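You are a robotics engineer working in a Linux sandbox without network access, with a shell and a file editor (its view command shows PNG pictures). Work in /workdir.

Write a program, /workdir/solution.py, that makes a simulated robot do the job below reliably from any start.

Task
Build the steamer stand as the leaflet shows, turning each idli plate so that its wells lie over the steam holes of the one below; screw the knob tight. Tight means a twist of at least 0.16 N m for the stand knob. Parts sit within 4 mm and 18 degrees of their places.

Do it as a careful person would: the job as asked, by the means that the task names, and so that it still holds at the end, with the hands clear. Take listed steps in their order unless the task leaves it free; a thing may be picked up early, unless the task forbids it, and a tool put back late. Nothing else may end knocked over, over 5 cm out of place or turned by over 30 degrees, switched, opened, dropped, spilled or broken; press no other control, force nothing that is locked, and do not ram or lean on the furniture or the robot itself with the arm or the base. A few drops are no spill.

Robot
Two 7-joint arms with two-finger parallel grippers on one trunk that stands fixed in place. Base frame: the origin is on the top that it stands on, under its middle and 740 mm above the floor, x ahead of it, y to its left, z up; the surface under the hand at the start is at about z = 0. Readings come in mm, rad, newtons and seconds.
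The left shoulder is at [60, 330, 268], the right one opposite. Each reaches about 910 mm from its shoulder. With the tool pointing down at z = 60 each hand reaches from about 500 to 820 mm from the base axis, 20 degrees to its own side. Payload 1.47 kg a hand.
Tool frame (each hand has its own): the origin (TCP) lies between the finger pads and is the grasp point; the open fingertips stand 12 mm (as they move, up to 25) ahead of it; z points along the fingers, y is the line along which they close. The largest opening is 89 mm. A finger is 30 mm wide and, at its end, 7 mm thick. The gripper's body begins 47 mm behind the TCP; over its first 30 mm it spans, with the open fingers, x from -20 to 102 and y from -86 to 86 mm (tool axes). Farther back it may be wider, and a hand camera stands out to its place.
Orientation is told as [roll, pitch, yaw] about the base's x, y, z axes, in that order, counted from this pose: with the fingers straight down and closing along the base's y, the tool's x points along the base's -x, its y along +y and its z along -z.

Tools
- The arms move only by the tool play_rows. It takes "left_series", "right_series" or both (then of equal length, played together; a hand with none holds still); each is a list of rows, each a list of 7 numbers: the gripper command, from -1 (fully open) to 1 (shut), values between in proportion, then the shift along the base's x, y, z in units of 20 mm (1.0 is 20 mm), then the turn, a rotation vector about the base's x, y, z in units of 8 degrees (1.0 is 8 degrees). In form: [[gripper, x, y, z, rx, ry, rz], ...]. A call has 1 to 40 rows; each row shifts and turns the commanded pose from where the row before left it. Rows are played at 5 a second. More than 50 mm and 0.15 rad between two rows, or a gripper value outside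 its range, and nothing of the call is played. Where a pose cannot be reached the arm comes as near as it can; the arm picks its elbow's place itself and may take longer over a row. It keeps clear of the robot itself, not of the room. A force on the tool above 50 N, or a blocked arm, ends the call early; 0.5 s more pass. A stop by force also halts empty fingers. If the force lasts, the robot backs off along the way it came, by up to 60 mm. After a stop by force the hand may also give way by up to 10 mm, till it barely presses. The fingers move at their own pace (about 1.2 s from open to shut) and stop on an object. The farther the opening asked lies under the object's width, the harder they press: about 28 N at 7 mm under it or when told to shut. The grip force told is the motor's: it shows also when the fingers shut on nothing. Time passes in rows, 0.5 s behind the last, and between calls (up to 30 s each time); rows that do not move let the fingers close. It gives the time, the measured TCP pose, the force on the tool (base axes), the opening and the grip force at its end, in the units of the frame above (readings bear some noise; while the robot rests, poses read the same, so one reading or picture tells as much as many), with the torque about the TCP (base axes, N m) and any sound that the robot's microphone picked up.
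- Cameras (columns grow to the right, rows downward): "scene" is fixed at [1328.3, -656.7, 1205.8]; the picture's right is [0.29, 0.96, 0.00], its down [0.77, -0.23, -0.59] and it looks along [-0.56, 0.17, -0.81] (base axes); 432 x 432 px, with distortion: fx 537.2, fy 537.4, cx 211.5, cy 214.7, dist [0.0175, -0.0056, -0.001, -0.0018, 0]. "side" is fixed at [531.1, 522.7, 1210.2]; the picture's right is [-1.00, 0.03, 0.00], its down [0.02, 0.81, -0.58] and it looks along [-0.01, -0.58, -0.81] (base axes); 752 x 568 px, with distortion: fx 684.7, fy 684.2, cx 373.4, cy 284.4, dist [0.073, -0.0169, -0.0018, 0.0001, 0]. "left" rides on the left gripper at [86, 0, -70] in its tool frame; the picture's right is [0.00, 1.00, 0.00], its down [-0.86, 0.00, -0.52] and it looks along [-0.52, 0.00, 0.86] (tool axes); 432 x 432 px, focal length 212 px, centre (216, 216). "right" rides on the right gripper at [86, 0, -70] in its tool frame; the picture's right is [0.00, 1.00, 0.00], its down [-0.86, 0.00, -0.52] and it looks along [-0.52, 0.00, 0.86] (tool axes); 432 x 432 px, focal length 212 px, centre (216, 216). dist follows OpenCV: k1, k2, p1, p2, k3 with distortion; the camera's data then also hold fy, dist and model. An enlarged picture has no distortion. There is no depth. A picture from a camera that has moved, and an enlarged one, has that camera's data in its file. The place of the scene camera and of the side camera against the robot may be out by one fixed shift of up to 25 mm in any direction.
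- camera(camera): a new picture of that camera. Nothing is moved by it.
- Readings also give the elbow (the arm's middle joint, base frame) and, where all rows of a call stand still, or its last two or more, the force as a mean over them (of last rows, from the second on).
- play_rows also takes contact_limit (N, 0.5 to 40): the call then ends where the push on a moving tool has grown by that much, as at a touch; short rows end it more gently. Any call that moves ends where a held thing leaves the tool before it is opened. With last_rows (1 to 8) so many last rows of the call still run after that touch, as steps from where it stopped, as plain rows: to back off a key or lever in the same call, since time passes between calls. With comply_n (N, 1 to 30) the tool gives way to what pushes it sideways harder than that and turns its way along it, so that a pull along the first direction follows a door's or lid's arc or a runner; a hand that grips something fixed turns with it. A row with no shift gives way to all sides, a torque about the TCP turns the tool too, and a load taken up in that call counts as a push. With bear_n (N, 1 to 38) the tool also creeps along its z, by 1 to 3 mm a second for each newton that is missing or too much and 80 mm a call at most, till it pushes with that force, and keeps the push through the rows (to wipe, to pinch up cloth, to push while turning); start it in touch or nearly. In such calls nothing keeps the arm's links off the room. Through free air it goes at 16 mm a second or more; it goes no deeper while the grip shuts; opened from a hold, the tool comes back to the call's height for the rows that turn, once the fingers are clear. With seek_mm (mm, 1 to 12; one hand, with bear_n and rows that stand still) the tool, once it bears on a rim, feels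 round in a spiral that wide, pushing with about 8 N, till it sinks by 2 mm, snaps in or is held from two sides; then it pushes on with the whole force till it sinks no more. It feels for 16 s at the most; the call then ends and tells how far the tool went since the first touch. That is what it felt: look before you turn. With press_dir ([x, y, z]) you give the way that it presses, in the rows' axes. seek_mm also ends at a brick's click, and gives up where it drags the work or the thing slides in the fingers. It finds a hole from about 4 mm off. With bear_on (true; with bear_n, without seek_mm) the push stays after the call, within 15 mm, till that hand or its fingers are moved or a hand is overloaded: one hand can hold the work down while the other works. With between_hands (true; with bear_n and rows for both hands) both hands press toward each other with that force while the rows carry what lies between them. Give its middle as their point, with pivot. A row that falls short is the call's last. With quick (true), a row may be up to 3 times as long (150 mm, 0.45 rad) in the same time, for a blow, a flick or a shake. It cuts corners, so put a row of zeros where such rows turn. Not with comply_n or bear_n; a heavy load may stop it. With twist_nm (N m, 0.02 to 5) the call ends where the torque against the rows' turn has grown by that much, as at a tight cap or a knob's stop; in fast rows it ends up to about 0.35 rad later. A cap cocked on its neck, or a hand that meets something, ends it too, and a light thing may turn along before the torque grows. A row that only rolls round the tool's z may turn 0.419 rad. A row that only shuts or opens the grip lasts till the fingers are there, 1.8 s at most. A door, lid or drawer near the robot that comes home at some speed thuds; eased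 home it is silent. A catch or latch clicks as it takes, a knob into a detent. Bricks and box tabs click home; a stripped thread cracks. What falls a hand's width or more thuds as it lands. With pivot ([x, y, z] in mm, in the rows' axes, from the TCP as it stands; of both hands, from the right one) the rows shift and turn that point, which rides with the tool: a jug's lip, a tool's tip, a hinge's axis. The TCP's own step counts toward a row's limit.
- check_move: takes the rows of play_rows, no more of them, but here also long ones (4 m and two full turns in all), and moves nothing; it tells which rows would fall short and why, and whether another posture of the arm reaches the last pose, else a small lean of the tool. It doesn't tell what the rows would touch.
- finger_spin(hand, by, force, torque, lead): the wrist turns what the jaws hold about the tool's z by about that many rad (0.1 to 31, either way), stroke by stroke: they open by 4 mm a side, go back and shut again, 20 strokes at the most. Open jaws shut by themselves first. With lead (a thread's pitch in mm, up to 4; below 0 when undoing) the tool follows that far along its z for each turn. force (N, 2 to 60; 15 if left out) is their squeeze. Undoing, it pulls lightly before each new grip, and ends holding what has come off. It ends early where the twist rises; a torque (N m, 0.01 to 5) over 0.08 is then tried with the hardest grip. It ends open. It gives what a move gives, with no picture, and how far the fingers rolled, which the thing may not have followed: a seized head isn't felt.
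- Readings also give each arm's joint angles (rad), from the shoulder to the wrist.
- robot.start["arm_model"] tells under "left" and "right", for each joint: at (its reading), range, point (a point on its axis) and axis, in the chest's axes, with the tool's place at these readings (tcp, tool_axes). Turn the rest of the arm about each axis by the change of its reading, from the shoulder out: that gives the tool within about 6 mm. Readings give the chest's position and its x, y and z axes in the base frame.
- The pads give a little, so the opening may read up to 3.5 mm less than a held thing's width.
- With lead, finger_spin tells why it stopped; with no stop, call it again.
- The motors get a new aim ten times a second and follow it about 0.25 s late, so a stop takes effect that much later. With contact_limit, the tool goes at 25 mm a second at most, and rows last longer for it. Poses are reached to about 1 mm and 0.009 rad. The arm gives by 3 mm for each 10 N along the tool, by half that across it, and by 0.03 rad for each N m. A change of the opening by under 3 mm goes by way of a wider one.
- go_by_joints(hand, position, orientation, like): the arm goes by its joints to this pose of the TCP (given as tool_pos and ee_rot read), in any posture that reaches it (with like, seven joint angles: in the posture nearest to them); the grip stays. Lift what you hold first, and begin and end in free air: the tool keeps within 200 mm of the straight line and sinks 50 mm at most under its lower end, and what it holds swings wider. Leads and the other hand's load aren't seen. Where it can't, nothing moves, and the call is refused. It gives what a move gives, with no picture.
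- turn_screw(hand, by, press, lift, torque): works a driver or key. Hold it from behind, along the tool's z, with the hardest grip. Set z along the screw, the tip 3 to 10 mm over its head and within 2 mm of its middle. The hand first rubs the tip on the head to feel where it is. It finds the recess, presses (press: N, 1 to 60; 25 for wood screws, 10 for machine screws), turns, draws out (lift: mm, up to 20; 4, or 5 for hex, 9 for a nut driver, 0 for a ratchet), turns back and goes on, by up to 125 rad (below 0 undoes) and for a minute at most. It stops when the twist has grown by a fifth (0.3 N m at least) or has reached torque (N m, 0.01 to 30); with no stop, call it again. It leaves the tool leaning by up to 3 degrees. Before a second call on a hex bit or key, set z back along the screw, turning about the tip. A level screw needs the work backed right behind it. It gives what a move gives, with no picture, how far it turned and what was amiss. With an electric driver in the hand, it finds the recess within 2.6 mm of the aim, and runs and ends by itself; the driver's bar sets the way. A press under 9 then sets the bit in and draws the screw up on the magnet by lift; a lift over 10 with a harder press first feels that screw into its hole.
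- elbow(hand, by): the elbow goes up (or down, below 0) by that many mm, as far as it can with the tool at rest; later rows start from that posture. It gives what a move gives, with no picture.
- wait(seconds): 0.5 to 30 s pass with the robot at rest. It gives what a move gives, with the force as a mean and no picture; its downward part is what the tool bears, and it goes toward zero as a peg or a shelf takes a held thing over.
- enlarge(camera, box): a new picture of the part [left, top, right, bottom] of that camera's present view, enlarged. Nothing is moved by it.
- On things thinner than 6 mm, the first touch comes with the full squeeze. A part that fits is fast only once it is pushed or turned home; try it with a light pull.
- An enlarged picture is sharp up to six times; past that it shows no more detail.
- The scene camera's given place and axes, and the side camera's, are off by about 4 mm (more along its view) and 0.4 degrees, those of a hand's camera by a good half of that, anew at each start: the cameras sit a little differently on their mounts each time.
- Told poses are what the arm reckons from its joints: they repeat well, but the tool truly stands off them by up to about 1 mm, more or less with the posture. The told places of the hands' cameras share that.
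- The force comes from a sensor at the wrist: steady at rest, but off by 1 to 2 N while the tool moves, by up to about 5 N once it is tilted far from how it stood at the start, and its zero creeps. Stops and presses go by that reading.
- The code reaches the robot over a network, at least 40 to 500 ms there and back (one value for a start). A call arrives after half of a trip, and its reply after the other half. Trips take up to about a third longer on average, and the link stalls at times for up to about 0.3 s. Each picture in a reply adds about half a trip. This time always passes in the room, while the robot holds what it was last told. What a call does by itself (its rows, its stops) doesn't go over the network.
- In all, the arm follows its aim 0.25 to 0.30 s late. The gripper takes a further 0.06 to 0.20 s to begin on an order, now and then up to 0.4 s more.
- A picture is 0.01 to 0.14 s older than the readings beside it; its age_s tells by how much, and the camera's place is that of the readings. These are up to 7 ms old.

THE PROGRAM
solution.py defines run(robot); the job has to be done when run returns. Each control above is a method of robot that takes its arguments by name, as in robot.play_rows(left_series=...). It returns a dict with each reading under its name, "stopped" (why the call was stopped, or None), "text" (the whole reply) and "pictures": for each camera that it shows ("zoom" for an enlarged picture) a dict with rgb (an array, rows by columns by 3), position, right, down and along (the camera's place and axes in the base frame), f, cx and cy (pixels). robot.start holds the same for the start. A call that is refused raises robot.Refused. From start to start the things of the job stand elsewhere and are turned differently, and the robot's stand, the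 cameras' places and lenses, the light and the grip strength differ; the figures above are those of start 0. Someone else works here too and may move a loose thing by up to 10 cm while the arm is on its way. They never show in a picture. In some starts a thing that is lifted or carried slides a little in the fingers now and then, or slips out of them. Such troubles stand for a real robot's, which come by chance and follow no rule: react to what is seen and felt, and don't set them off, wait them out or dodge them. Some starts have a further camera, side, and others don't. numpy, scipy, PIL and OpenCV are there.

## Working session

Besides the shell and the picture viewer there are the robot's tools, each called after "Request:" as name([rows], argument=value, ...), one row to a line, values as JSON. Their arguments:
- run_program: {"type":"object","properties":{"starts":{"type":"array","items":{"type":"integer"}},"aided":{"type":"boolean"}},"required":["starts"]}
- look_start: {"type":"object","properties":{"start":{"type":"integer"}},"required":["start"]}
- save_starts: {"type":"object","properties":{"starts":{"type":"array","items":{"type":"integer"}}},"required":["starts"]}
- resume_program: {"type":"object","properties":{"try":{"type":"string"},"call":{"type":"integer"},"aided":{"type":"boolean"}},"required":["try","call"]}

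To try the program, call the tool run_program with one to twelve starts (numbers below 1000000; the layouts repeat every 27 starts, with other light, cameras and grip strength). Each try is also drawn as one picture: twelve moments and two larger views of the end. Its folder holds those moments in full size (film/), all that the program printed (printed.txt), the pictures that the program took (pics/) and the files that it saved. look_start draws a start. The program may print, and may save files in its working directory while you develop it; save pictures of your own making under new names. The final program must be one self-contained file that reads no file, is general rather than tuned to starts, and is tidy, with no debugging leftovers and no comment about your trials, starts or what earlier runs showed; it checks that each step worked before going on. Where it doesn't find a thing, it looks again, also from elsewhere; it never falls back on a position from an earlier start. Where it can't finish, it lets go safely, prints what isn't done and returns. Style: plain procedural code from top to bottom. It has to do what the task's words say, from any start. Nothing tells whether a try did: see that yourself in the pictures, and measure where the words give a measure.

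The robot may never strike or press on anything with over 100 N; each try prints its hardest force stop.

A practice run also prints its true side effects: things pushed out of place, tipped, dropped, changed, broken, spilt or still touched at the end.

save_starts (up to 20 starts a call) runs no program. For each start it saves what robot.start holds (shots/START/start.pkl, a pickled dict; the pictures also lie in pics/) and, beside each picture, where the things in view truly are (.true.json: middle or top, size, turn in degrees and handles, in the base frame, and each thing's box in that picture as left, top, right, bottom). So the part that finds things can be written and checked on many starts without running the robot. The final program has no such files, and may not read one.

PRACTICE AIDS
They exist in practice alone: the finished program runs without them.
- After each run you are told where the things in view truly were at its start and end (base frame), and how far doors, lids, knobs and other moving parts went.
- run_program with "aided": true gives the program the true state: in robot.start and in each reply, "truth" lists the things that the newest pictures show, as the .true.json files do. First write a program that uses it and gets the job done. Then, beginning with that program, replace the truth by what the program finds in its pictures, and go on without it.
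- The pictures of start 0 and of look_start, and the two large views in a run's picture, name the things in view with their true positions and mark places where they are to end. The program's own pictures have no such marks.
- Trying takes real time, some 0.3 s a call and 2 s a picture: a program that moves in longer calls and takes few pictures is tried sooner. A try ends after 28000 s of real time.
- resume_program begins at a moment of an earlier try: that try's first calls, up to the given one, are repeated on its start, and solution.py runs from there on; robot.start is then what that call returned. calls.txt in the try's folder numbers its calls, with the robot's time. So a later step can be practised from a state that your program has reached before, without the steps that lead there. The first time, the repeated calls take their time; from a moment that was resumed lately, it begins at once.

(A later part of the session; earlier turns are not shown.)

Request:
run_program(starts=[27,29,30,33,34,35,12,13,19,21], aided=true)

```text
start 27: the program ran to its end; ended at 63 s after 48 calls; force stops 0; side effects: none; picture: runs/008_start27/film.png
truly, at the start (base frame, mm): steamer stand middle [501.0, -395.0, 107.0], turned 130.0 degrees; dhokla pan middle [883.0, -596.0, 23.0], turned 131.0 degrees; short spacer middle [602.0, -163.0, 7.0], turned 45.0 degrees; dhokla pan middle [676.0, -725.0, 23.0], turned -152.0 degrees; long spacer middle [660.0, -213.0, 13.0], turned -104.0 degrees; idli plate middle [554.0, -567.0, 24.0], turned -134.0 degrees; long spacer middle [638.0, -334.0, 13.0], turned -113.0 degrees; idli plate middle [408.0, -203.0, 24.0], turned 44.0 degrees; long spacer middle [638.0, -247.0, 13.0], turned -55.0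 degrees; idli plate middle [182.0, -162.0, 24.0], turned 35.0 degrees; long spacer middle [404.0, -480.0, 13.0], turned 58.0 degrees; idli plate middle [303.0, 31.0, 22.0], turned 27.0 degrees; short spacer middle [406.0, -335.0, 19.0], turned 121.0 degrees; stand knob middle [687.0, -270.0, 13.0], turned 162.0 degrees; steamer stand leaflet middle [283.0, -619.0, 133.0], turned 123.0 degrees; plate board middle [341.0, -175.0, 6.0], turned 135.0 degrees
truly, at the end (base frame, mm): steamer stand middle [501.0, -395.0, 107.0], turned 130.0 degrees; dhokla pan middle [883.0, -596.0, 23.0], turned 131.0 degrees; short spacer middle [602.0, -163.0, 7.0], turned 45.0 degrees; dhokla pan middle [676.0, -725.0, 23.0], turned -152.0 degrees; long spacer middle [660.0, -213.0, 13.0], turned -104.0 degrees; idli plate middle [554.0, -567.0, 24.0], turned -134.0 degrees; long spacer middle [638.0, -334.0, 13.0], turned -113.0 degrees; idli plate middle [408.0, -203.0, 24.0], turned 44.0 degrees; long spacer middle [638.0, -247.0, 13.0], turned -55.0 degrees; idli plate middle [182.0, -162.0, 24.0], turned 35.0 degrees; long spacer middle [404.0, -480.0, 13.0], turned 58.0 degrees; idli plate middle [303.0, 31.0, 22.0], turned 27.0 degrees; short spacer middle [406.0, -335.0, 19.0], turned 121.0 degrees; stand knob middle [687.0, -270.0, 13.0], turned 162.0 degrees; pan board middle [718.0, -534.0, 6.0], turned 135.0 degrees; steamer stand leaflet middle [283.0, -619.0, 133.0], turned 123.0 degrees
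move right [ 512.9 -395.   272. ] err [ 1.9  1.6 -0.2] 0.42 F [0.0, 0.1, 0.5] None t 62.4

start 29: the program ran to its end; ended at 33 s after 47 calls; force stops 0; side effects: none; picture: runs/008_start29/film.png
truly, at the start (base frame, mm): steamer stand middle [535.0, -268.0, 107.0], turned 66.0 degrees; dhokla pan middle [871.0, -468.0, 23.0], turned 132.0 degrees; short spacer middle [626.0, -172.0, 7.0], turned 178.0 degrees; dhokla pan middle [723.0, -652.0, 23.0], turned -173.0 degrees; long spacer middle [433.0, -351.0, 13.0], turned -80.0 degrees; idli plate middle [627.0, -443.0, 24.0], turned -39.0 degrees; long spacer middle [734.0, -390.0, 25.0], turned 37.0 degrees; idli plate middle [361.0, -180.0, 24.0], turned 134.0 degrees; long spacer middle [586.0, -127.0, 13.0], turned -95.0 degrees; idli plate middle [143.0, -112.0, 22.0], turned -45.0 degrees; long spacer middle [562.0, -32.0, 8.0], turned -44.0 degrees; idli plate middle [267.0, 23.0, 24.0], turned 42.0 degrees; short spacer middle [239.0, -228.0, 7.0], turned -131.0 degrees; stand knob middle [471.0, -411.0, 13.0], turned -89.0 degrees; plate board middle [343.0, -88.0, 6.0], turned 135.0 degrees; steamer stand leaflet middle [282.0, -540.0, 133.0], turned 143.0 degrees
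truly, at the end (base frame, mm): steamer stand middle [535.0, -268.0, 107.0], turned 66.0 degrees; dhokla pan middle [871.0, -468.0, 23.0], turned 132.0 degrees; short spacer middle [626.0, -172.0, 7.0], turned 178.0 degrees; dhokla pan middle [723.0, -652.0, 23.0], turned -173.0 degrees; long spacer middle [433.0, -351.0, 13.0], turned -80.0 degrees; idli plate middle [627.0, -443.0, 24.0], turned -39.0 degrees; long spacer middle [734.0, -390.0, 25.0], turned 37.0 degrees; idli plate middle [361.0, -180.0, 24.0], turned 134.0 degrees; long spacer middle [586.0, -127.0, 13.0], turned -95.0 degrees; idli plate middle [143.0, -112.0, 22.0], turned -45.0 degrees; long spacer middle [562.0, -32.0, 8.0], turned -44.0 degrees; idli plate middle [267.0, 23.0, 24.0], turned 42.0 degrees; short spacer middle [239.0, -228.0, 7.0], turned -131.0 degrees; stand knob middle [471.0, -411.0, 13.0], turned -89.0 degrees; pan board middle [718.0, -463.0, 6.0], turned 135.0 degrees; plate board middle [343.0, -88.0, 6.0], turned 135.0 degrees

start 30: the program ran to its end; ended at 45 s after 48 calls; force stops 0; side effects: none; picture: runs/008_start30/film.png
truly, at the start (base frame, mm): steamer stand middle [537.0, -359.0, 107.0], turned 139.0 degrees; dhokla pan middle [869.0, -524.0, 23.0], turned 109.0 degrees; short spacer middle [801.0, -342.0, 7.0], turned 169.0 degrees; dhokla pan middle [780.0, -700.0, 23.0], turned -50.0 degrees; long spacer middle [617.0, -286.0, 13.0], turned 48.0 degrees; idli plate middle [586.0, -548.0, 24.0], turned 147.0 degrees; long spacer middle [676.0, -415.0, 25.0], turned 54.0 degrees; idli plate middle [328.0, -276.0, 24.0], turned -177.0 degrees; long spacer middle [415.0, -435.0, 13.0], turned 79.0 degrees; idli plate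 middle [135.0, -178.0, 23.0], turned 115.0 degrees; long spacer middle [669.0, -215.0, 13.0], turned -179.0 degrees; idli plate middle [313.0, -7.0, 24.0], turned 55.0 degrees; short spacer middle [565.0, -111.0, 7.0], turned 158.0 degrees; stand knob middle [456.0, -176.0, 25.0], turned -58.0 degrees; steamer stand leaflet middle [305.0, -635.0, 133.0], turned 135.0 degrees; plate board middle [333.0, -156.0, 6.0], turned 133.0 degrees
truly, at the end (base frame, mm): steamer stand middle [537.0, -359.0, 107.0], turned 139.0 degrees; dhokla pan middle [869.0, -524.0, 23.0], turned 109.0 degrees; short spacer middle [801.0, -342.0, 7.0], turned 169.0 degrees; dhokla pan middle [780.0, -700.0, 23.0], turned -50.0 degrees; long spacer middle [617.0, -286.0, 13.0], turned 48.0 degrees; idli plate middle [586.0, -548.0, 24.0], turned 147.0 degrees; long spacer middle [676.0, -415.0, 25.0], turned 54.0 degrees; idli plate middle [328.0, -276.0, 24.0], turned -177.0 degrees; long spacer middle [415.0, -435.0, 13.0], turned 79.0 degrees; idli plate middle [135.0, -178.0, 23.0], turned 115.0 degrees; long spacer middle [669.0, -215.0, 13.0], turned -179.0 degrees; idli plate middle [313.0, -7.0, 24.0], turned 55.0 degrees; short spacer middle [565.0, -111.0, 7.0], turned 158.0 degrees; stand knob middle [456.0, -176.0, 25.0], turned -58.0 degrees; pan board middle [707.0, -545.0, 6.0], turned 137.0 degrees; plate board middle [333.0, -156.0, 6.0], turned 133.0 degrees

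start 33: the program ran to its end; ended at 32 s after 44 calls; force stops 0; side effects: none; picture: runs/008_start33/film.png
truly, at the start (base frame, mm): steamer stand middle [610.0, -264.0, 107.0], turned -39.0 degrees; dhokla pan middle [880.0, -544.0, 23.0], turned 178.0 degrees; short spacer middle [728.0, -570.0, 19.0], turned 96.0 degrees; dhokla pan middle [664.0, -727.0, 21.0], turned 63.0 degrees; long spacer middle [826.0, -379.0, 13.0], turned -68.0 degrees; idli plate middle [560.0, -525.0, 24.0], turned 173.0 degrees; long spacer middle [682.0, -305.0, 8.0], turned 44.0 degrees; idli plate middle [391.0, -302.0, 24.0], turned -135.0 degrees; long spacer middle [468.0, -380.0, 13.0], turned -123.0 degrees; idli plate middle [183.0, -149.0, 24.0], turned 135.0 degrees; long spacer middle [221.0, -275.0, 25.0], turned 34.0 degrees; idli plate middle [278.0, 17.0, 22.0], turned -123.0 degrees; short spacer middle [518.0, -131.0, 19.0], turned 90.0 degrees; stand knob middle [378.0, -447.0, 13.0], turned -59.0 degrees; steamer stand leaflet middle [282.0, -567.0, 133.0], turned 132.0 degrees; plate board middle [331.0, -164.0, 6.0], turned 132.0 degrees
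truly, at the end (base frame, mm): steamer stand middle [610.0, -264.0, 107.0], turned -39.0 degrees; dhokla pan middle [880.0, -544.0, 23.0], turned 178.0 degrees; short spacer middle [728.0, -570.0, 19.0], turned 96.0 degrees; dhokla pan middle [664.0, -727.0, 21.0], turned 63.0 degrees; long spacer middle [826.0, -379.0, 13.0], turned -68.0 degrees; idli plate middle [560.0, -525.0, 24.0], turned 173.0 degrees; long spacer middle [682.0, -305.0, 8.0], turned 44.0 degrees; idli plate middle [391.0, -302.0, 24.0], turned -135.0 degrees; long spacer middle [468.0, -380.0, 13.0], turned -123.0 degrees; idli plate middle [183.0, -149.0, 24.0], turned 135.0 degrees; long spacer middle [221.0, -275.0, 25.0], turned 34.0 degrees; idli plate middle [278.0, 17.0, 22.0], turned -123.0 degrees; short spacer middle [518.0, -131.0, 19.0], turned 90.0 degrees; stand knob middle [378.0, -447.0, 13.0], turned -59.0 degrees
move right [ 621.9 -264.   272. ] err [52.4 58.8 51.4] 83.3 F [0.0, 0.1, -0.3] None t 31.4

start 34: the program ran to its end; ended at 42 s after 47 calls; force stops 0; side effects: none; picture: runs/008_start34/film.png
truly, at the start (base frame, mm): steamer stand middle [455.0, -425.0, 107.0], turned -49.0 degrees; dhokla pan middle [863.0, -591.0, 23.0], turned 147.0 degrees; short spacer middle [773.0, -400.0, 19.0], turned -171.0 degrees; dhokla pan middle [729.0, -734.0, 23.0], turned -141.0 degrees; long spacer middle [712.0, -466.0, 25.0], turned 123.0 degrees; idli plate middle [585.0, -543.0, 24.0], turned 140.0 degrees; long spacer middle [627.0, -310.0, 13.0], turned 136.0 degrees; idli plate middle [343.0, -279.0, 24.0], turned -175.0 degrees; long spacer middle [610.0, -338.0, 13.0], turned 48.0 degrees; idli plate middle [223.0, -159.0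, 24.0], turned -130.0 degrees; long spacer middle [612.0, -230.0, 13.0], turned 51.0 degrees; idli plate middle [368.0, -18.0, 24.0], turned 29.0 degrees; short spacer middle [694.0, -248.0, 7.0], turned -46.0 degrees; stand knob middle [561.0, -201.0, 17.0], turned 46.0 degrees; steamer stand leaflet middle [259.0, -580.0, 133.0], turned 131.0 degrees; plate board middle [343.0, -159.0, 6.0], turned 135.0 degrees
truly, at the end (base frame, mm): steamer stand middle [500.0, -337.0, 107.0], turned -48.0 degrees; dhokla pan middle [863.0, -591.0, 23.0], turned 147.0 degrees; short spacer middle [773.0, -400.0, 19.0], turned -171.0 degrees; dhokla pan middle [729.0, -734.0, 23.0], turned -141.0 degrees; long spacer middle [712.0, -466.0, 25.0], turned 123.0 degrees; idli plate middle [585.0, -543.0, 24.0], turned 140.0 degrees; long spacer middle [627.0, -310.0, 13.0], turned 136.0 degrees; idli plate middle [343.0, -279.0, 24.0], turned -175.0 degrees; long spacer middle [610.0, -338.0, 13.0], turned 48.0 degrees; idli plate middle [223.0, -159.0, 24.0], turned -130.0 degrees; long spacer middle [612.0, -230.0, 13.0], turned 51.0 degrees; idli plate middle [368.0, -18.0, 24.0], turned 29.0 degrees; short spacer middle [694.0, -248.0, 7.0], turned -46.0 degrees; stand knob middle [561.0, -201.0, 17.0], turned 46.0 degrees; plate board middle [343.0, -159.0, 6.0], turned 135.0 degrees; steamer stand leaflet middle [259.0, -580.0, 133.0], turned 131.0 degrees
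move right [ 693.3 -452.8  353.6] err [0.7 0.3 2.3] 0.14 F [0.1, -0.4, 0.7] None t 6.5
move right [ 443.1 -418.1  271.6] err [-0.5  1.   1.7] 0.12 F [0.0, -0.5, 0.1] None t 22.4

start 35: the program ran to its end; ended at 42 s after 47 calls; force stops 0; side effects: none; picture: runs/008_start35/film.png
truly, at the start (base frame, mm): steamer stand middle [403.0, -416.0, 107.0], turned -40.0 degrees; dhokla pan middle [842.0, -570.0, 22.0], turned -122.0 degrees; short spacer middle [595.0, -194.0, 7.0], turned -119.0 degrees; dhokla pan middle [651.0, -677.0, 23.0], turned -143.0 degrees; long spacer middle [636.0, -278.0, 8.0], turned 15.0 degrees; idli plate middle [551.0, -510.0, 24.0], turned 147.0 degrees; long spacer middle [494.0, -222.0, 13.0], turned -78.0 degrees; idli plate middle [302.0, -247.0, 24.0], turned -176.0 degrees; long spacer middle [738.0, -305.0, 13.0], turned 42.0 degrees; idli plate middle [185.0, -124.0, 24.0], turned -131.0 degrees; long spacer middle [450.0, -274.0, 13.0], turned -43.0 degrees; idli plate middle [308.0, -7.0, 24.0], turned 159.0 degrees; short spacer middle [458.0, -97.0, 19.0], turned -102.0 degrees; stand knob middle [607.0, -372.0, 25.0], turned 174.0 degrees; steamer stand leaflet middle [304.0, -624.0, 133.0], turned 131.0 degrees; plate board middle [305.0, -127.0, 6.0], turned 134.0 degrees
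truly, at the end (base frame, mm): steamer stand middle [403.0, -416.0, 107.0], turned -40.0 degrees; dhokla pan middle [842.0, -570.0, 22.0], turned -122.0 degrees; short spacer middle [595.0, -194.0, 7.0], turned -119.0 degrees; dhokla pan middle [651.0, -677.0, 23.0], turned -143.0 degrees; long spacer middle [636.0, -278.0, 8.0], turned 15.0 degrees; idli plate middle [551.0, -510.0, 24.0], turned 147.0 degrees; long spacer middle [494.0, -222.0, 13.0], turned -78.0 degrees; idli plate middle [302.0, -247.0, 24.0], turned -176.0 degrees; long spacer middle [738.0, -305.0, 13.0], turned 42.0 degrees; idli plate middle [185.0, -124.0, 24.0], turned -131.0 degrees; long spacer middle [450.0, -274.0, 13.0], turned -43.0 degrees; idli plate middle [308.0, -7.0, 24.0], turned 159.0 degrees; short spacer middle [458.0, -97.0, 19.0], turned -102.0 degrees; stand knob middle [607.0, -372.0, 25.0], turned 174.0 degrees; steamer stand leaflet middle [304.0, -624.0, 133.0], turned 131.0 degrees; pan board middle [671.0, -506.0, 6.0], turned 137.0 degrees
move right [ 502.3 -261.9  353.6] err [ 0.8 -0.6  2.2] 0.44 F [0.0, -0.2, 0.0] None t 11.0

start 12: the program ran to its end; ended at 33 s after 48 calls; force stops 0; side effects: none; picture: runs/008_start12/film.png
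truly, at the start (base frame, mm): steamer stand middle [516.0, -373.0, 107.0], turned 133.0 degrees; dhokla pan middle [873.0, -545.0, 23.0], turned -101.0 degrees; short spacer middle [787.0, -347.0, 8.0], turned 120.0 degrees; dhokla pan middle [722.0, -684.0, 23.0], turned -129.0 degrees; long spacer middle [689.0, -429.0, 25.0], turned 37.0 degrees; idli plate middle [607.0, -519.0, 24.0], turned -118.0 degrees; long spacer middle [507.0, -198.0, 25.0], turned -44.0 degrees; idli plate middle [336.0, -278.0, 24.0], turned -136.0 degrees; long spacer middle [671.0, -210.0, 13.0], turned 158.0 degrees; idli plate middle [133.0, -174.0, 24.0], turned 161.0 degrees; long spacer middle [417.0, -415.0, 13.0], turned 69.0 degrees; idli plate middle [317.0, 27.0, 24.0], turned -113.0 degrees; short spacer middle [653.0, -288.0, 7.0], turned 126.0 degrees; stand knob middle [383.0, -123.0, 25.0], turned -39.0 degrees; steamer stand leaflet middle [296.0, -610.0, 133.0], turned 133.0 degrees; plate board middle [324.0, -157.0, 6.0], turned 135.0 degrees
truly, at the end (base frame, mm): steamer stand middle [516.0, -373.0, 107.0], turned 133.0 degrees; dhokla pan middle [873.0, -545.0, 23.0], turned -101.0 degrees; short spacer middle [787.0, -347.0, 8.0], turned 120.0 degrees; dhokla pan middle [722.0, -684.0, 23.0], turned -129.0 degrees; long spacer middle [689.0, -429.0, 25.0], turned 37.0 degrees; idli plate middle [607.0, -519.0, 24.0], turned -118.0 degrees; long spacer middle [507.0, -198.0, 25.0], turned -44.0 degrees; idli plate middle [336.0, -278.0, 24.0], turned -136.0 degrees; long spacer middle [671.0, -210.0, 13.0], turned 158.0 degrees; idli plate middle [133.0, -174.0, 24.0], turned 161.0 degrees; long spacer middle [417.0, -415.0, 13.0], turned 69.0 degrees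; idli plate middle [317.0, 27.0, 24.0], turned -113.0 degrees; short spacer middle [653.0, -288.0, 7.0], turned 126.0 degrees; stand knob middle [383.0, -123.0, 25.0], turned -39.0 degrees; pan board middle [715.0, -532.0, 6.0], turned 136.0 degrees; steamer stand leaflet middle [296.0, -610.0, 133.0], turned 133.0 degrees
move right [ 504.1 -366.1  271.6] err [ 1.5 -1.6  0.1] 0.6 F [0.4, 0.4, 0.2] None t 16.3

start 13: the program ran to its end; ended at 42 s after 49 calls; force stops 0; side effects: none; picture: runs/008_start13/film.png
truly, at the start (base frame, mm): steamer stand middle [520.0, -357.0, 107.0], turned 135.0 degrees; dhokla pan middle [891.0, -521.0, 23.0], turned 123.0 degrees; short spacer middle [666.0, -225.0, 7.0], turned 78.0 degrees; dhokla pan middle [706.0, -743.0, 22.0], turned 15.0 degrees; long spacer middle [702.0, -441.0, 25.0], turned 5.0 degrees; idli plate middle [602.0, -531.0, 24.0], turned 147.0 degrees; long spacer middle [605.0, -185.0, 13.0], turned 166.0 degrees; idli plate middle [316.0, -305.0, 24.0], turned 37.0 degrees; long spacer middle [627.0, -392.0, 25.0], turned 57.0 degrees; idli plate middle [223.0, -159.0, 24.0], turned -130.0 degrees; long spacer middle [591.0, -304.0, 13.0], turned 49.0 degrees; idli plate middle [311.0, 18.0, 23.0], turned 4.0 degrees; short spacer middle [424.0, -390.0, 7.0], turned -133.0 degrees; stand knob middle [712.0, -312.0, 25.0], turned 24.0 degrees; steamer stand leaflet middle [305.0, -626.0, 133.0], turned 147.0 degrees; plate board middle [343.0, -159.0, 6.0], turned 135.0 degrees
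truly, at the end (base frame, mm): steamer stand middle [520.0, -357.0, 107.0], turned 135.0 degrees; dhokla pan middle [891.0, -521.0, 23.0], turned 123.0 degrees; short spacer middle [666.0, -225.0, 7.0], turned 78.0 degrees; dhokla pan middle [706.0, -743.0, 22.0], turned 15.0 degrees; long spacer middle [702.0, -441.0, 25.0], turned 5.0 degrees; idli plate middle [602.0, -531.0, 24.0], turned 147.0 degrees; long spacer middle [605.0, -185.0, 13.0], turned 166.0 degrees; idli plate middle [316.0, -305.0, 24.0], turned 37.0 degrees; long spacer middle [627.0, -392.0, 25.0], turned 57.0 degrees; idli plate middle [223.0, -159.0, 24.0], turned -130.0 degrees; long spacer middle [591.0, -304.0, 13.0], turned 49.0 degrees; idli plate middle [311.0, 18.0, 23.0], turned 4.0 degrees; short spacer middle [424.0, -390.0, 7.0], turned -133.0 degrees; stand knob middle [712.0, -312.0, 25.0], turned 24.0 degrees; pan board middle [722.0, -527.0, 6.0], turned 137.0 degrees; plate board middle [343.0, -159.0, 6.0], turned 135.0 degrees
move right [311.4 -71.  353.6] err [2.1 0.8 0.8] 0.2 F [-0.3, 0.1, -0.4] None t 17.2

start 19: the program ran to its end; ended at 36 s after 45 calls; force stops 0; side effects: none; picture: runs/008_start19/film.png
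truly, at the start (base frame, mm): steamer stand middle [487.0, -337.0, 107.0], turned 45.0 degrees; dhokla pan middle [880.0, -442.0, 23.0], turned -120.0 degrees; short spacer middle [763.0, -256.0, 8.0], turned -42.0 degrees; dhokla pan middle [765.0, -605.0, 23.0], turned -135.0 degrees; long spacer middle [749.0, -405.0, 25.0], turned -24.0 degrees; idli plate middle [583.0, -481.0, 24.0], turned -30.0 degrees; long spacer middle [441.0, -423.0, 13.0], turned 47.0 degrees; idli plate middle [348.0, -224.0, 24.0], turned -144.0 degrees; long spacer middle [720.0, -318.0, 25.0], turned -119.0 degrees; idli plate middle [152.0, -147.0, 19.0], turned -45.0 degrees; long spacer middle [473.0, -47.0, 25.0], turned -167.0 degrees; idli plate middle [398.0, 46.0, 24.0], turned 39.0 degrees; short spacer middle [634.0, -112.0, 7.0], turned -52.0 degrees; stand knob middle [589.0, -210.0, 13.0], turned -51.0 degrees; steamer stand leaflet middle [303.0, -545.0, 133.0], turned 128.0 degrees; plate board middle [352.0, -83.0, 6.0], turned 136.0 degrees
truly, at the end (base frame, mm): steamer stand middle [487.0, -337.0, 107.0], turned 45.0 degrees; dhokla pan middle [880.0, -442.0, 23.0], turned -120.0 degrees; short spacer middle [763.0, -256.0, 8.0], turned -42.0 degrees; dhokla pan middle [765.0, -605.0, 23.0], turned -135.0 degrees; long spacer middle [749.0, -405.0, 25.0], turned -24.0 degrees; idli plate middle [583.0, -481.0, 24.0], turned -30.0 degrees; long spacer middle [441.0, -423.0, 13.0], turned 47.0 degrees; idli plate middle [348.0, -224.0, 24.0], turned -144.0 degrees; long spacer middle [720.0, -318.0, 25.0], turned -119.0 degrees; idli plate middle [152.0, -147.0, 19.0], turned -45.0 degrees; long spacer middle [473.0, -47.0, 25.0], turned -167.0 degrees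; idli plate middle [398.0, 46.0, 24.0], turned 39.0 degrees; short spacer middle [634.0, -112.0, 7.0], turned -52.0 degrees; stand knob middle [589.0, -210.0, 13.0], turned -51.0 degrees; steamer stand leaflet middle [303.0, -545.0, 133.0], turned 128.0 degrees; pan board middle [718.0, -463.0, 6.0], turned 135.0 degrees
move right [ 693.3 -452.8  353.6] err [-1.  -0.9  1.7] 0.11 F [0.2, 0.7, 0.0] None t 7.3
move right [ 502.3 -261.9  353.6] err [ 1.5  1.1 -1.2] 0.28 F [0.3, 0.5, 0.0] None t 10.7

start 21: the program ran to its end; ended at 55 s after 47 calls; force stops 0; side effects: none; picture: runs/008_start21/film.png
truly, at the start (base frame, mm): steamer stand middle [555.0, -251.0, 107.0], turned 135.0 degrees; dhokla pan middle [931.0, -402.0, 23.0], turned -40.0 degrees; short spacer middle [687.0, -137.0, 7.0], turned -87.0 degrees; dhokla pan middle [833.0, -576.0, 22.0], turned -154.0 degrees; long spacer middle [753.0, -426.0, 25.0], turned 84.0 degrees; idli plate middle [607.0, -449.0, 24.0], turned 125.0 degrees; long spacer middle [694.0, -183.0, 13.0], turned 118.0 degrees; idli plate middle [378.0, -167.0, 24.0], turned -174.0 degrees; long spacer middle [629.0, -194.0, 13.0], turned 176.0 degrees; idli plate middle [255.0, -49.0, 24.0], turned -129.0 degrees; long spacer middle [646.0, -86.0, 13.0], turned -8.0 degrees; idli plate middle [512.0, -11.0, 24.0], turned -155.0 degrees; short spacer middle [622.0, -140.0, 7.0], turned -5.0 degrees; stand knob middle [704.0, -270.0, 25.0], turned -60.0 degrees; steamer stand leaflet middle [361.0, -524.0, 133.0], turned 142.0 degrees; plate board middle [376.0, -47.0, 6.0], turned 136.0 degrees
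truly, at the end (base frame, mm): steamer stand middle [555.0, -251.0, 107.0], turned 135.0 degrees; dhokla pan middle [931.0, -402.0, 23.0], turned -40.0 degrees; short spacer middle [687.0, -137.0, 7.0], turned -87.0 degrees; dhokla pan middle [833.0, -576.0, 22.0], turned -154.0 degrees; long spacer middle [753.0, -426.0, 25.0], turned 84.0 degrees; idli plate middle [607.0, -449.0, 24.0], turned 125.0 degrees; long spacer middle [694.0, -183.0, 13.0], turned 118.0 degrees; idli plate middle [378.0, -167.0, 24.0], turned -174.0 degrees; long spacer middle [629.0, -194.0, 13.0], turned 176.0 degrees; idli plate middle [255.0, -49.0, 24.0], turned -129.0 degrees; long spacer middle [646.0, -86.0, 13.0], turned -8.0 degrees; idli plate middle [512.0, -11.0, 24.0], turned -155.0 degrees; short spacer middle [622.0, -140.0, 7.0], turned -5.0 degrees; stand knob middle [704.0, -270.0, 25.0], turned -60.0 degrees; pan board middle [753.0, -412.0, 6.0], turned 138.0 degrees; steamer stand leaflet middle [361.0, -524.0, 133.0], turned 142.0 degrees
```

```bash
cd /workdir && ls . dev runs view | head -150 && cat dev/base.py dev/e5.py dev/util.py dev/kin0.py dev/truth.py dev/sheet.py
```

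```text
.:
dev
pics
runs
shots
solution.py
start0
view

dev:
base.py
e1.py
e2.py
e3.py
e4.py
e5.py
kin0.py
list.py
sheet.py
truth.py
util.py

runs:
003_start1
004_start1
005_start1
006_start12
006_start4
006_start7
007_start1
007_start12
007_start3
007_start4
008_start12
008_start13
008_start19
008_start21
008_start27
008_start29
008_start30
008_start33
008_start34
008_start35

view:
a.png
b.png
scenes0.png
scenes1.png
scenes2.png
import numpy as np, cv2, pickle
from scipy.spatial.transform import Rotation as Rot
DOWN=np.diag([-1.,1.,-1.])
S={'grip':{'left':-1.,'right':-1.}}
def pose(hand='right'):
    r=S['last']
    return np.array(r[hand+'_tool_pos'],float), Rot.from_euler('xyz',r[hand+'_ee_rot']).as_matrix()@DOWN
def ori(yaw,lean=0.):
    "yaw in deg; lean>0: camera on the upper side, fingers point towards the camera's side"
    return Rot.from_euler('z',yaw,degrees=True).as_matrix()@DOWN@Rot.from_euler('y',lean,degrees=True).as_matrix()
def note(r):
    if 'right_tool_pos' in r: S['last']=r
    if 'truth' in r: S['truth']=r['truth']
    return r
def move(robot,p,R=None,hand='right',step=35.,turn=.13,tail=0,**kw):
    p0,R0=pose(hand)
    if R is None: R=R0
    d=np.array(p,float)-p0; w=Rot.from_matrix(R@R0.T).as_rotvec()
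    n=max(1,int(np.ceil(max(np.linalg.norm(d)/step,np.linalg.norm(w)/turn))))
    g=S['grip'][hand]
    rows=[[g,*(d/n/20),*(np.degrees(w)/n/8)]]*n+[[g,0,0,0,0,0,0]]*tail
    for i in range(0,len(rows),40):
        r=note(robot.play_rows(**{hand+'_series':[[float(x) for x in q] for q in rows[i:i+40]]},**kw))
        if r['stopped']: break
    p1,R1=pose(hand)
    if r['stopped'] or np.linalg.norm(p1-p)>2: print('move',hand,np.round(p,1),'err',np.round(p1-p,1),round(float(np.degrees(Rot.from_matrix(R@R1.T).magnitude())),2),'F',r[hand+'_force'],r['stopped'],'t',r['clock'])
    return r
def grip(robot,mm,hand='right',n=1):
    g=float(np.clip(1-2*mm/89,-1,1)); S['grip'][hand]=g
    r=note(robot.play_rows(**{hand+'_series':[[g,0,0,0,0,0,0]]*n}))
    print('grip',mm,r[hand+'_opening'],r[hand+'_grasp_force'],r[hand+'_force'],r[hand+'_ft_torque'],r['stopped'])
    return r
def proj(p,X):
    d=np.asarray(X,float)-p['position']; z=d@p['along']
    return np.stack([p['cx']+p['f']*(d@p['right'])/z,p['cy']+p['f']*(d@p['down'])/z],-1),z
CAM_T=np.array([86.,0,-70]); CAM_R=np.array([[0,1,0],[-.857,0,-.5155],[-.5155,0,.857]]).T
def camnow(cam):
    if cam in('left','right'):
        p,R=pose(cam); A=R@CAM_R
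        return dict(position=p+R@CAM_T,right=A[:,0],down=A[:,1],along=A[:,2],f=212.3,cx=216,cy=216,size=(432,432))
    q=dict(S['start']['pictures'][cam]); q['size']=q['rgb'].shape[1::-1]; return q
def zoom(robot,cam,X,rad):
    p=camnow(cam); (u,v),z=proj(p,X); W,H=p['size']
    r=min(rad*p['f']/z,H/2); rx=r*W/H
    u=np.clip(u,rx,W-rx); v=np.clip(v,r,H-r)
    o=robot.enlarge(camera=cam,box=[int(u-rx),int(v-r),int(u-rx)+int(2*rx),int(v-r)+int(2*r)])
    note(o)
    return o['pictures']['zoom']
def begin(robot):
    S['start']=robot.start; note(robot.start)
def things(name,tr=None):
    return [t for t in (tr or S['truth']) if t['name']==name]
def lookat(robot,X,yaw,lean,dist,hand='right'):
    R=ori(yaw,lean); c=np.array(X,float)-R@CAM_R[:,2]*dist
    return move(robot,c-R@CAM_T,R,hand)
LOG=[]
def ab(a,b,z): return np.array([(a+b)*.7071,(b-a)*.7071,z])
def run(robot):
    begin(robot); tr={i:t for i,t in enumerate(robot.start['truth'])}
    p=pose()[0]; l=pose('left')[0]
    note(robot.play_rows(right_series=[[-1,0,0,(370-p[2])/80,0,0,0]]*4+[[-1,0,0,0,0,0,1]]*11,left_series=[[-1,0,0,(340-l[2])/80,0,0,0]]*4+[[-1,(380-l[0])/220,(380-l[1])/220,0,0,0,.4]]*11))
    seen=[]
    for a in (880,610,340):
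        R=ori(135,12); move(robot,ab(a,170,440)-R@CAM_T,R,step=45)
        r=note(robot.camera(camera='right')); T=r['truth']; LOG.append(('wide',r['pictures']['right'],T))
        LOG.append(('tile',robot.enlarge(camera='right',box=[76,0,356,280])['pictures']['zoom'],T))
        for t in T:
            if 'board' in t['name'] or 'leaf' in t['name']: continue
            c=np.array(t['centre'])+np.r_[np.random.randn(2)*3,0]; c[2]=20
            if abs((c[0]-c[1])*.7071-a)<(200 if a==610 else 260):
                LOG.append(('near',zoom(robot,'right',c,100 if t['size'][0]>50 else 72),t))
    for yaw,lean,dist,off in((150,5,150,0),(80,-10,150,30),(180,35,240,-60),(230,-5,140,-40),(300,0,150,0),(270,-15,230,70),(180,-20,150,0)):
        tip=np.array((things('steamer stand') or [{'centre':tip-[0,0,107]}])[0]['centre'])+[0,0,107] if yaw!=150 else np.array(things('steamer stand',robot.camera(camera='scene')['truth'])[0]['centre'])+[0,0,107]
        R=ori(yaw,lean); c=tip-R@CAM_R[:,2]*dist+R[:,1]*off
        move(robot,c-R@CAM_T,R)
        LOG.append(('tip',zoom(robot,'right',tip,26),(tip,pose())))
    pickle.dump((LOG,robot.start),open('log.pkl','wb'))
import numpy as np,cv2,json,glob
from PIL import Image
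def load(f):
    f=f[:-4] if f.endswith('.png') else f
    d=json.load(open(f+'.json'))
    for k in('position','right','down','along'): d[k]=np.array(d[k],float)
    d['rgb']=np.array(Image.open(f+'.png').convert('RGB')); return d
def proj(p,X):
    d=np.asarray(X,float)-p['position']; z=d@p['along']
    return np.stack([p['cx']+p['f']*(d@p['right'])/z,p['cy']+p['f']*(d@p['down'])/z],-1)
def ray(p,u,v):
    d=p['along']+p['right']*(u-p['cx'])/p['f']+p['down']*(v-p['cy'])/p['f']; return d/np.linalg.norm(d)
def ortho(p,O,A,B,ar,br,k,grid=0):
    a=np.arange(ar[0],ar[1],1/k); b=np.arange(br[0],br[1],1/k)
    X=np.array(O,float)+a[None,:,None]*np.array(A)+b[:,None,None]*np.array(B)
    uv=proj(p,X).astype(np.float32)
    im=cv2.remap(p['rgb'],uv[...,0],uv[...,1],cv2.INTER_CUBIC)
    if grid:
        o=im.copy()
        for x in range(int(np.ceil(ar[0]/grid))*grid,int(ar[1]),grid):
            c=int((x-ar[0])*k); cv2.line(o,(c,0),(c,9999),(255,0,0),1); cv2.putText(im,str(x),(c,10),0,.33,(255,255,0));cv2.putText(o,str(x),(c,10),0,.33,(255,255,0))
        for x in range(int(np.ceil(br[0]/grid))*grid,int(br[1]),grid):
            c=int((x-br[0])*k); cv2.line(o,(0,c),(9999,c),(255,0,0),1); cv2.putText(im,str(x),(0,c),0,.33,(255,255,0));cv2.putText(o,str(x),(0,c),0,.33,(255,255,0))
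        im=cv2.addWeighted(im,.7,o,.3,0)
    return im
def save(im,n): Image.fromarray(np.clip(im,0,255).astype(np.uint8)).save(f'/workdir/view/{n}.png')
def tile(ims,cols):
    h=max(i.shape[0] for i in ims); w=max(i.shape[1] for i in ims)
    W=np.zeros((h*((len(ims)+cols-1)//cols),w*cols,3),np.uint8)
    for k,i in enumerate(ims):
        if i.ndim==2: i=np.dstack([i]*3)
        W[h*(k//cols):h*(k//cols)+i.shape[0],w*(k%cols):w*(k%cols)+i.shape[1]]=np.clip(i,0,255)
    return W
import numpy as np,pickle
from base import *
def fk(m,q):
    R=np.eye(3);t=np.zeros(3);P=[];A=[]
    for i in range(7):
        p=R@np.array(m['point'][i])+t; a=R@np.array(m['axis'][i]); a/=np.linalg.norm(a);P.append(p);A.append(a)
        Q=Rot.from_rotvec(a*(q[i]-m['at'][i])).as_matrix(); R=Q@R; t=Q@(t-p)+p
    return R@np.array(m['tcp'])+t+[0,0,268],R@np.array(m['tool_axes']).T,np.array(P)+[0,0,268],np.array(A)
def ik(m,q,p,R):
    q=np.array(q,float)
    for _ in range(8):
        x,Q,P,A=fk(m,q); J=np.vstack([np.cross(A,x-P).T/1000,A.T*.3])
        e=np.r_[(p-x)/1000,.3*Rot.from_matrix(R@Q.T).as_rotvec()]
        q+=J.T@np.linalg.solve(J@J.T+1e-5*np.eye(6),e)
    return q
if __name__=='__main__':
  np.set_printoptions(suppress=True,linewidth=200,precision=2)
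  for s in (4,7):
    LOG,tr,am=pickle.load(open(f'../runs/006_start{s}/log.pkl','rb')); m=am['right']
    for k,c,r,pic,ex in LOG:
        R=ori(c[1],c[2])
        if k in('move','start','wait'):
            q=np.array(r['right_joint angles'])
            if k=='move':
                qq=q0
                for f in np.linspace(0,1,20): qq=ik(m,qq,c0[0]+(c[0]-c0[0])*f,ori(c0[1]+(c[1]-c0[1])*f,c0[2]+(c[2]-c0[2])*f))
            else: qq=q
            Rm=Rot.from_euler('xyz',r['right_ee_rot']).as_matrix()@DOWN
            print(k,r['clock'],c[1:],'q',q,'sim',qq[:3],'dp',r['right_tool_pos']-c[0],'dR',Rot.from_matrix(Rm@R.T).as_rotvec(degrees=True),'fk',(fk(m,q)[0]-r['right_tool_pos']).round(0),'STOP' if r['stopped'] else '')
            q0=q;c0=c;last=r
        if s==7 and k in('tip','tip2','start','wide'):
            A=np.array([pic['right'],pic['down'],pic['along']]).T@CAM_R.T
            print('      pic',k,Rm.T@(pic['position']-last['right_tool_pos']),'vs cmd',pic['position']-A@CAM_T-c[0],Rot.from_matrix(A@R.T).as_rotvec(degrees=True))
import json,glob,pickle
def truth(s):
    th={}
    for f in glob.glob(f'/workdir/shots/{s}/pics/*.true.json'):
        for t in json.load(open(f))['things']:
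            th[(t['name'],tuple(t['centre']))]=t
    return [th[k] for k in sorted(th)]
if __name__=='__main__':
    for s in range(27):
        o=[]
        for t in truth(s):
            n={'dhokla pan':'P','idli plate':'I','long spacer':'L','short spacer':'S','stand knob':'K','steamer stand':'ST','steamer stand leaflet':'LF','plate board':'B','pan board':'B2'}[t['name']]
            o.append(f"{n}({t['centre'][0]:.0f},{t['centre'][1]:.0f}"+(f",t{t['tilt']}" if t['tilt'] else '')+(f",y{t['yaw']:.0f}" if n in('LF',) else '')+')')
        print(s,' '.join(o))
import sys,glob
from PIL import Image,ImageDraw
# usage: sheet.py out cols cell files...
out,cols,cell=sys.argv[1],int(sys.argv[2]),int(sys.argv[3]); fs=sys.argv[4:]
rows=(len(fs)+cols-1)//cols
W=Image.new('RGB',(cols*cell,rows*cell))
for i,f in enumerate(fs):
    im=Image.open(f).convert('RGB'); k=cell/max(im.size); im=im.resize((int(im.size[0]*k),int(im.size[1]*k)),Image.LANCZOS)
    ImageDraw.Draw(im).text((2,2),f.split('/')[-1][:-4],fill=(255,0,0))
    W.paste(im,(cell*(i%cols),cell*(i//cols)))
W.save('/workdir/view/'+out+'.png')
```

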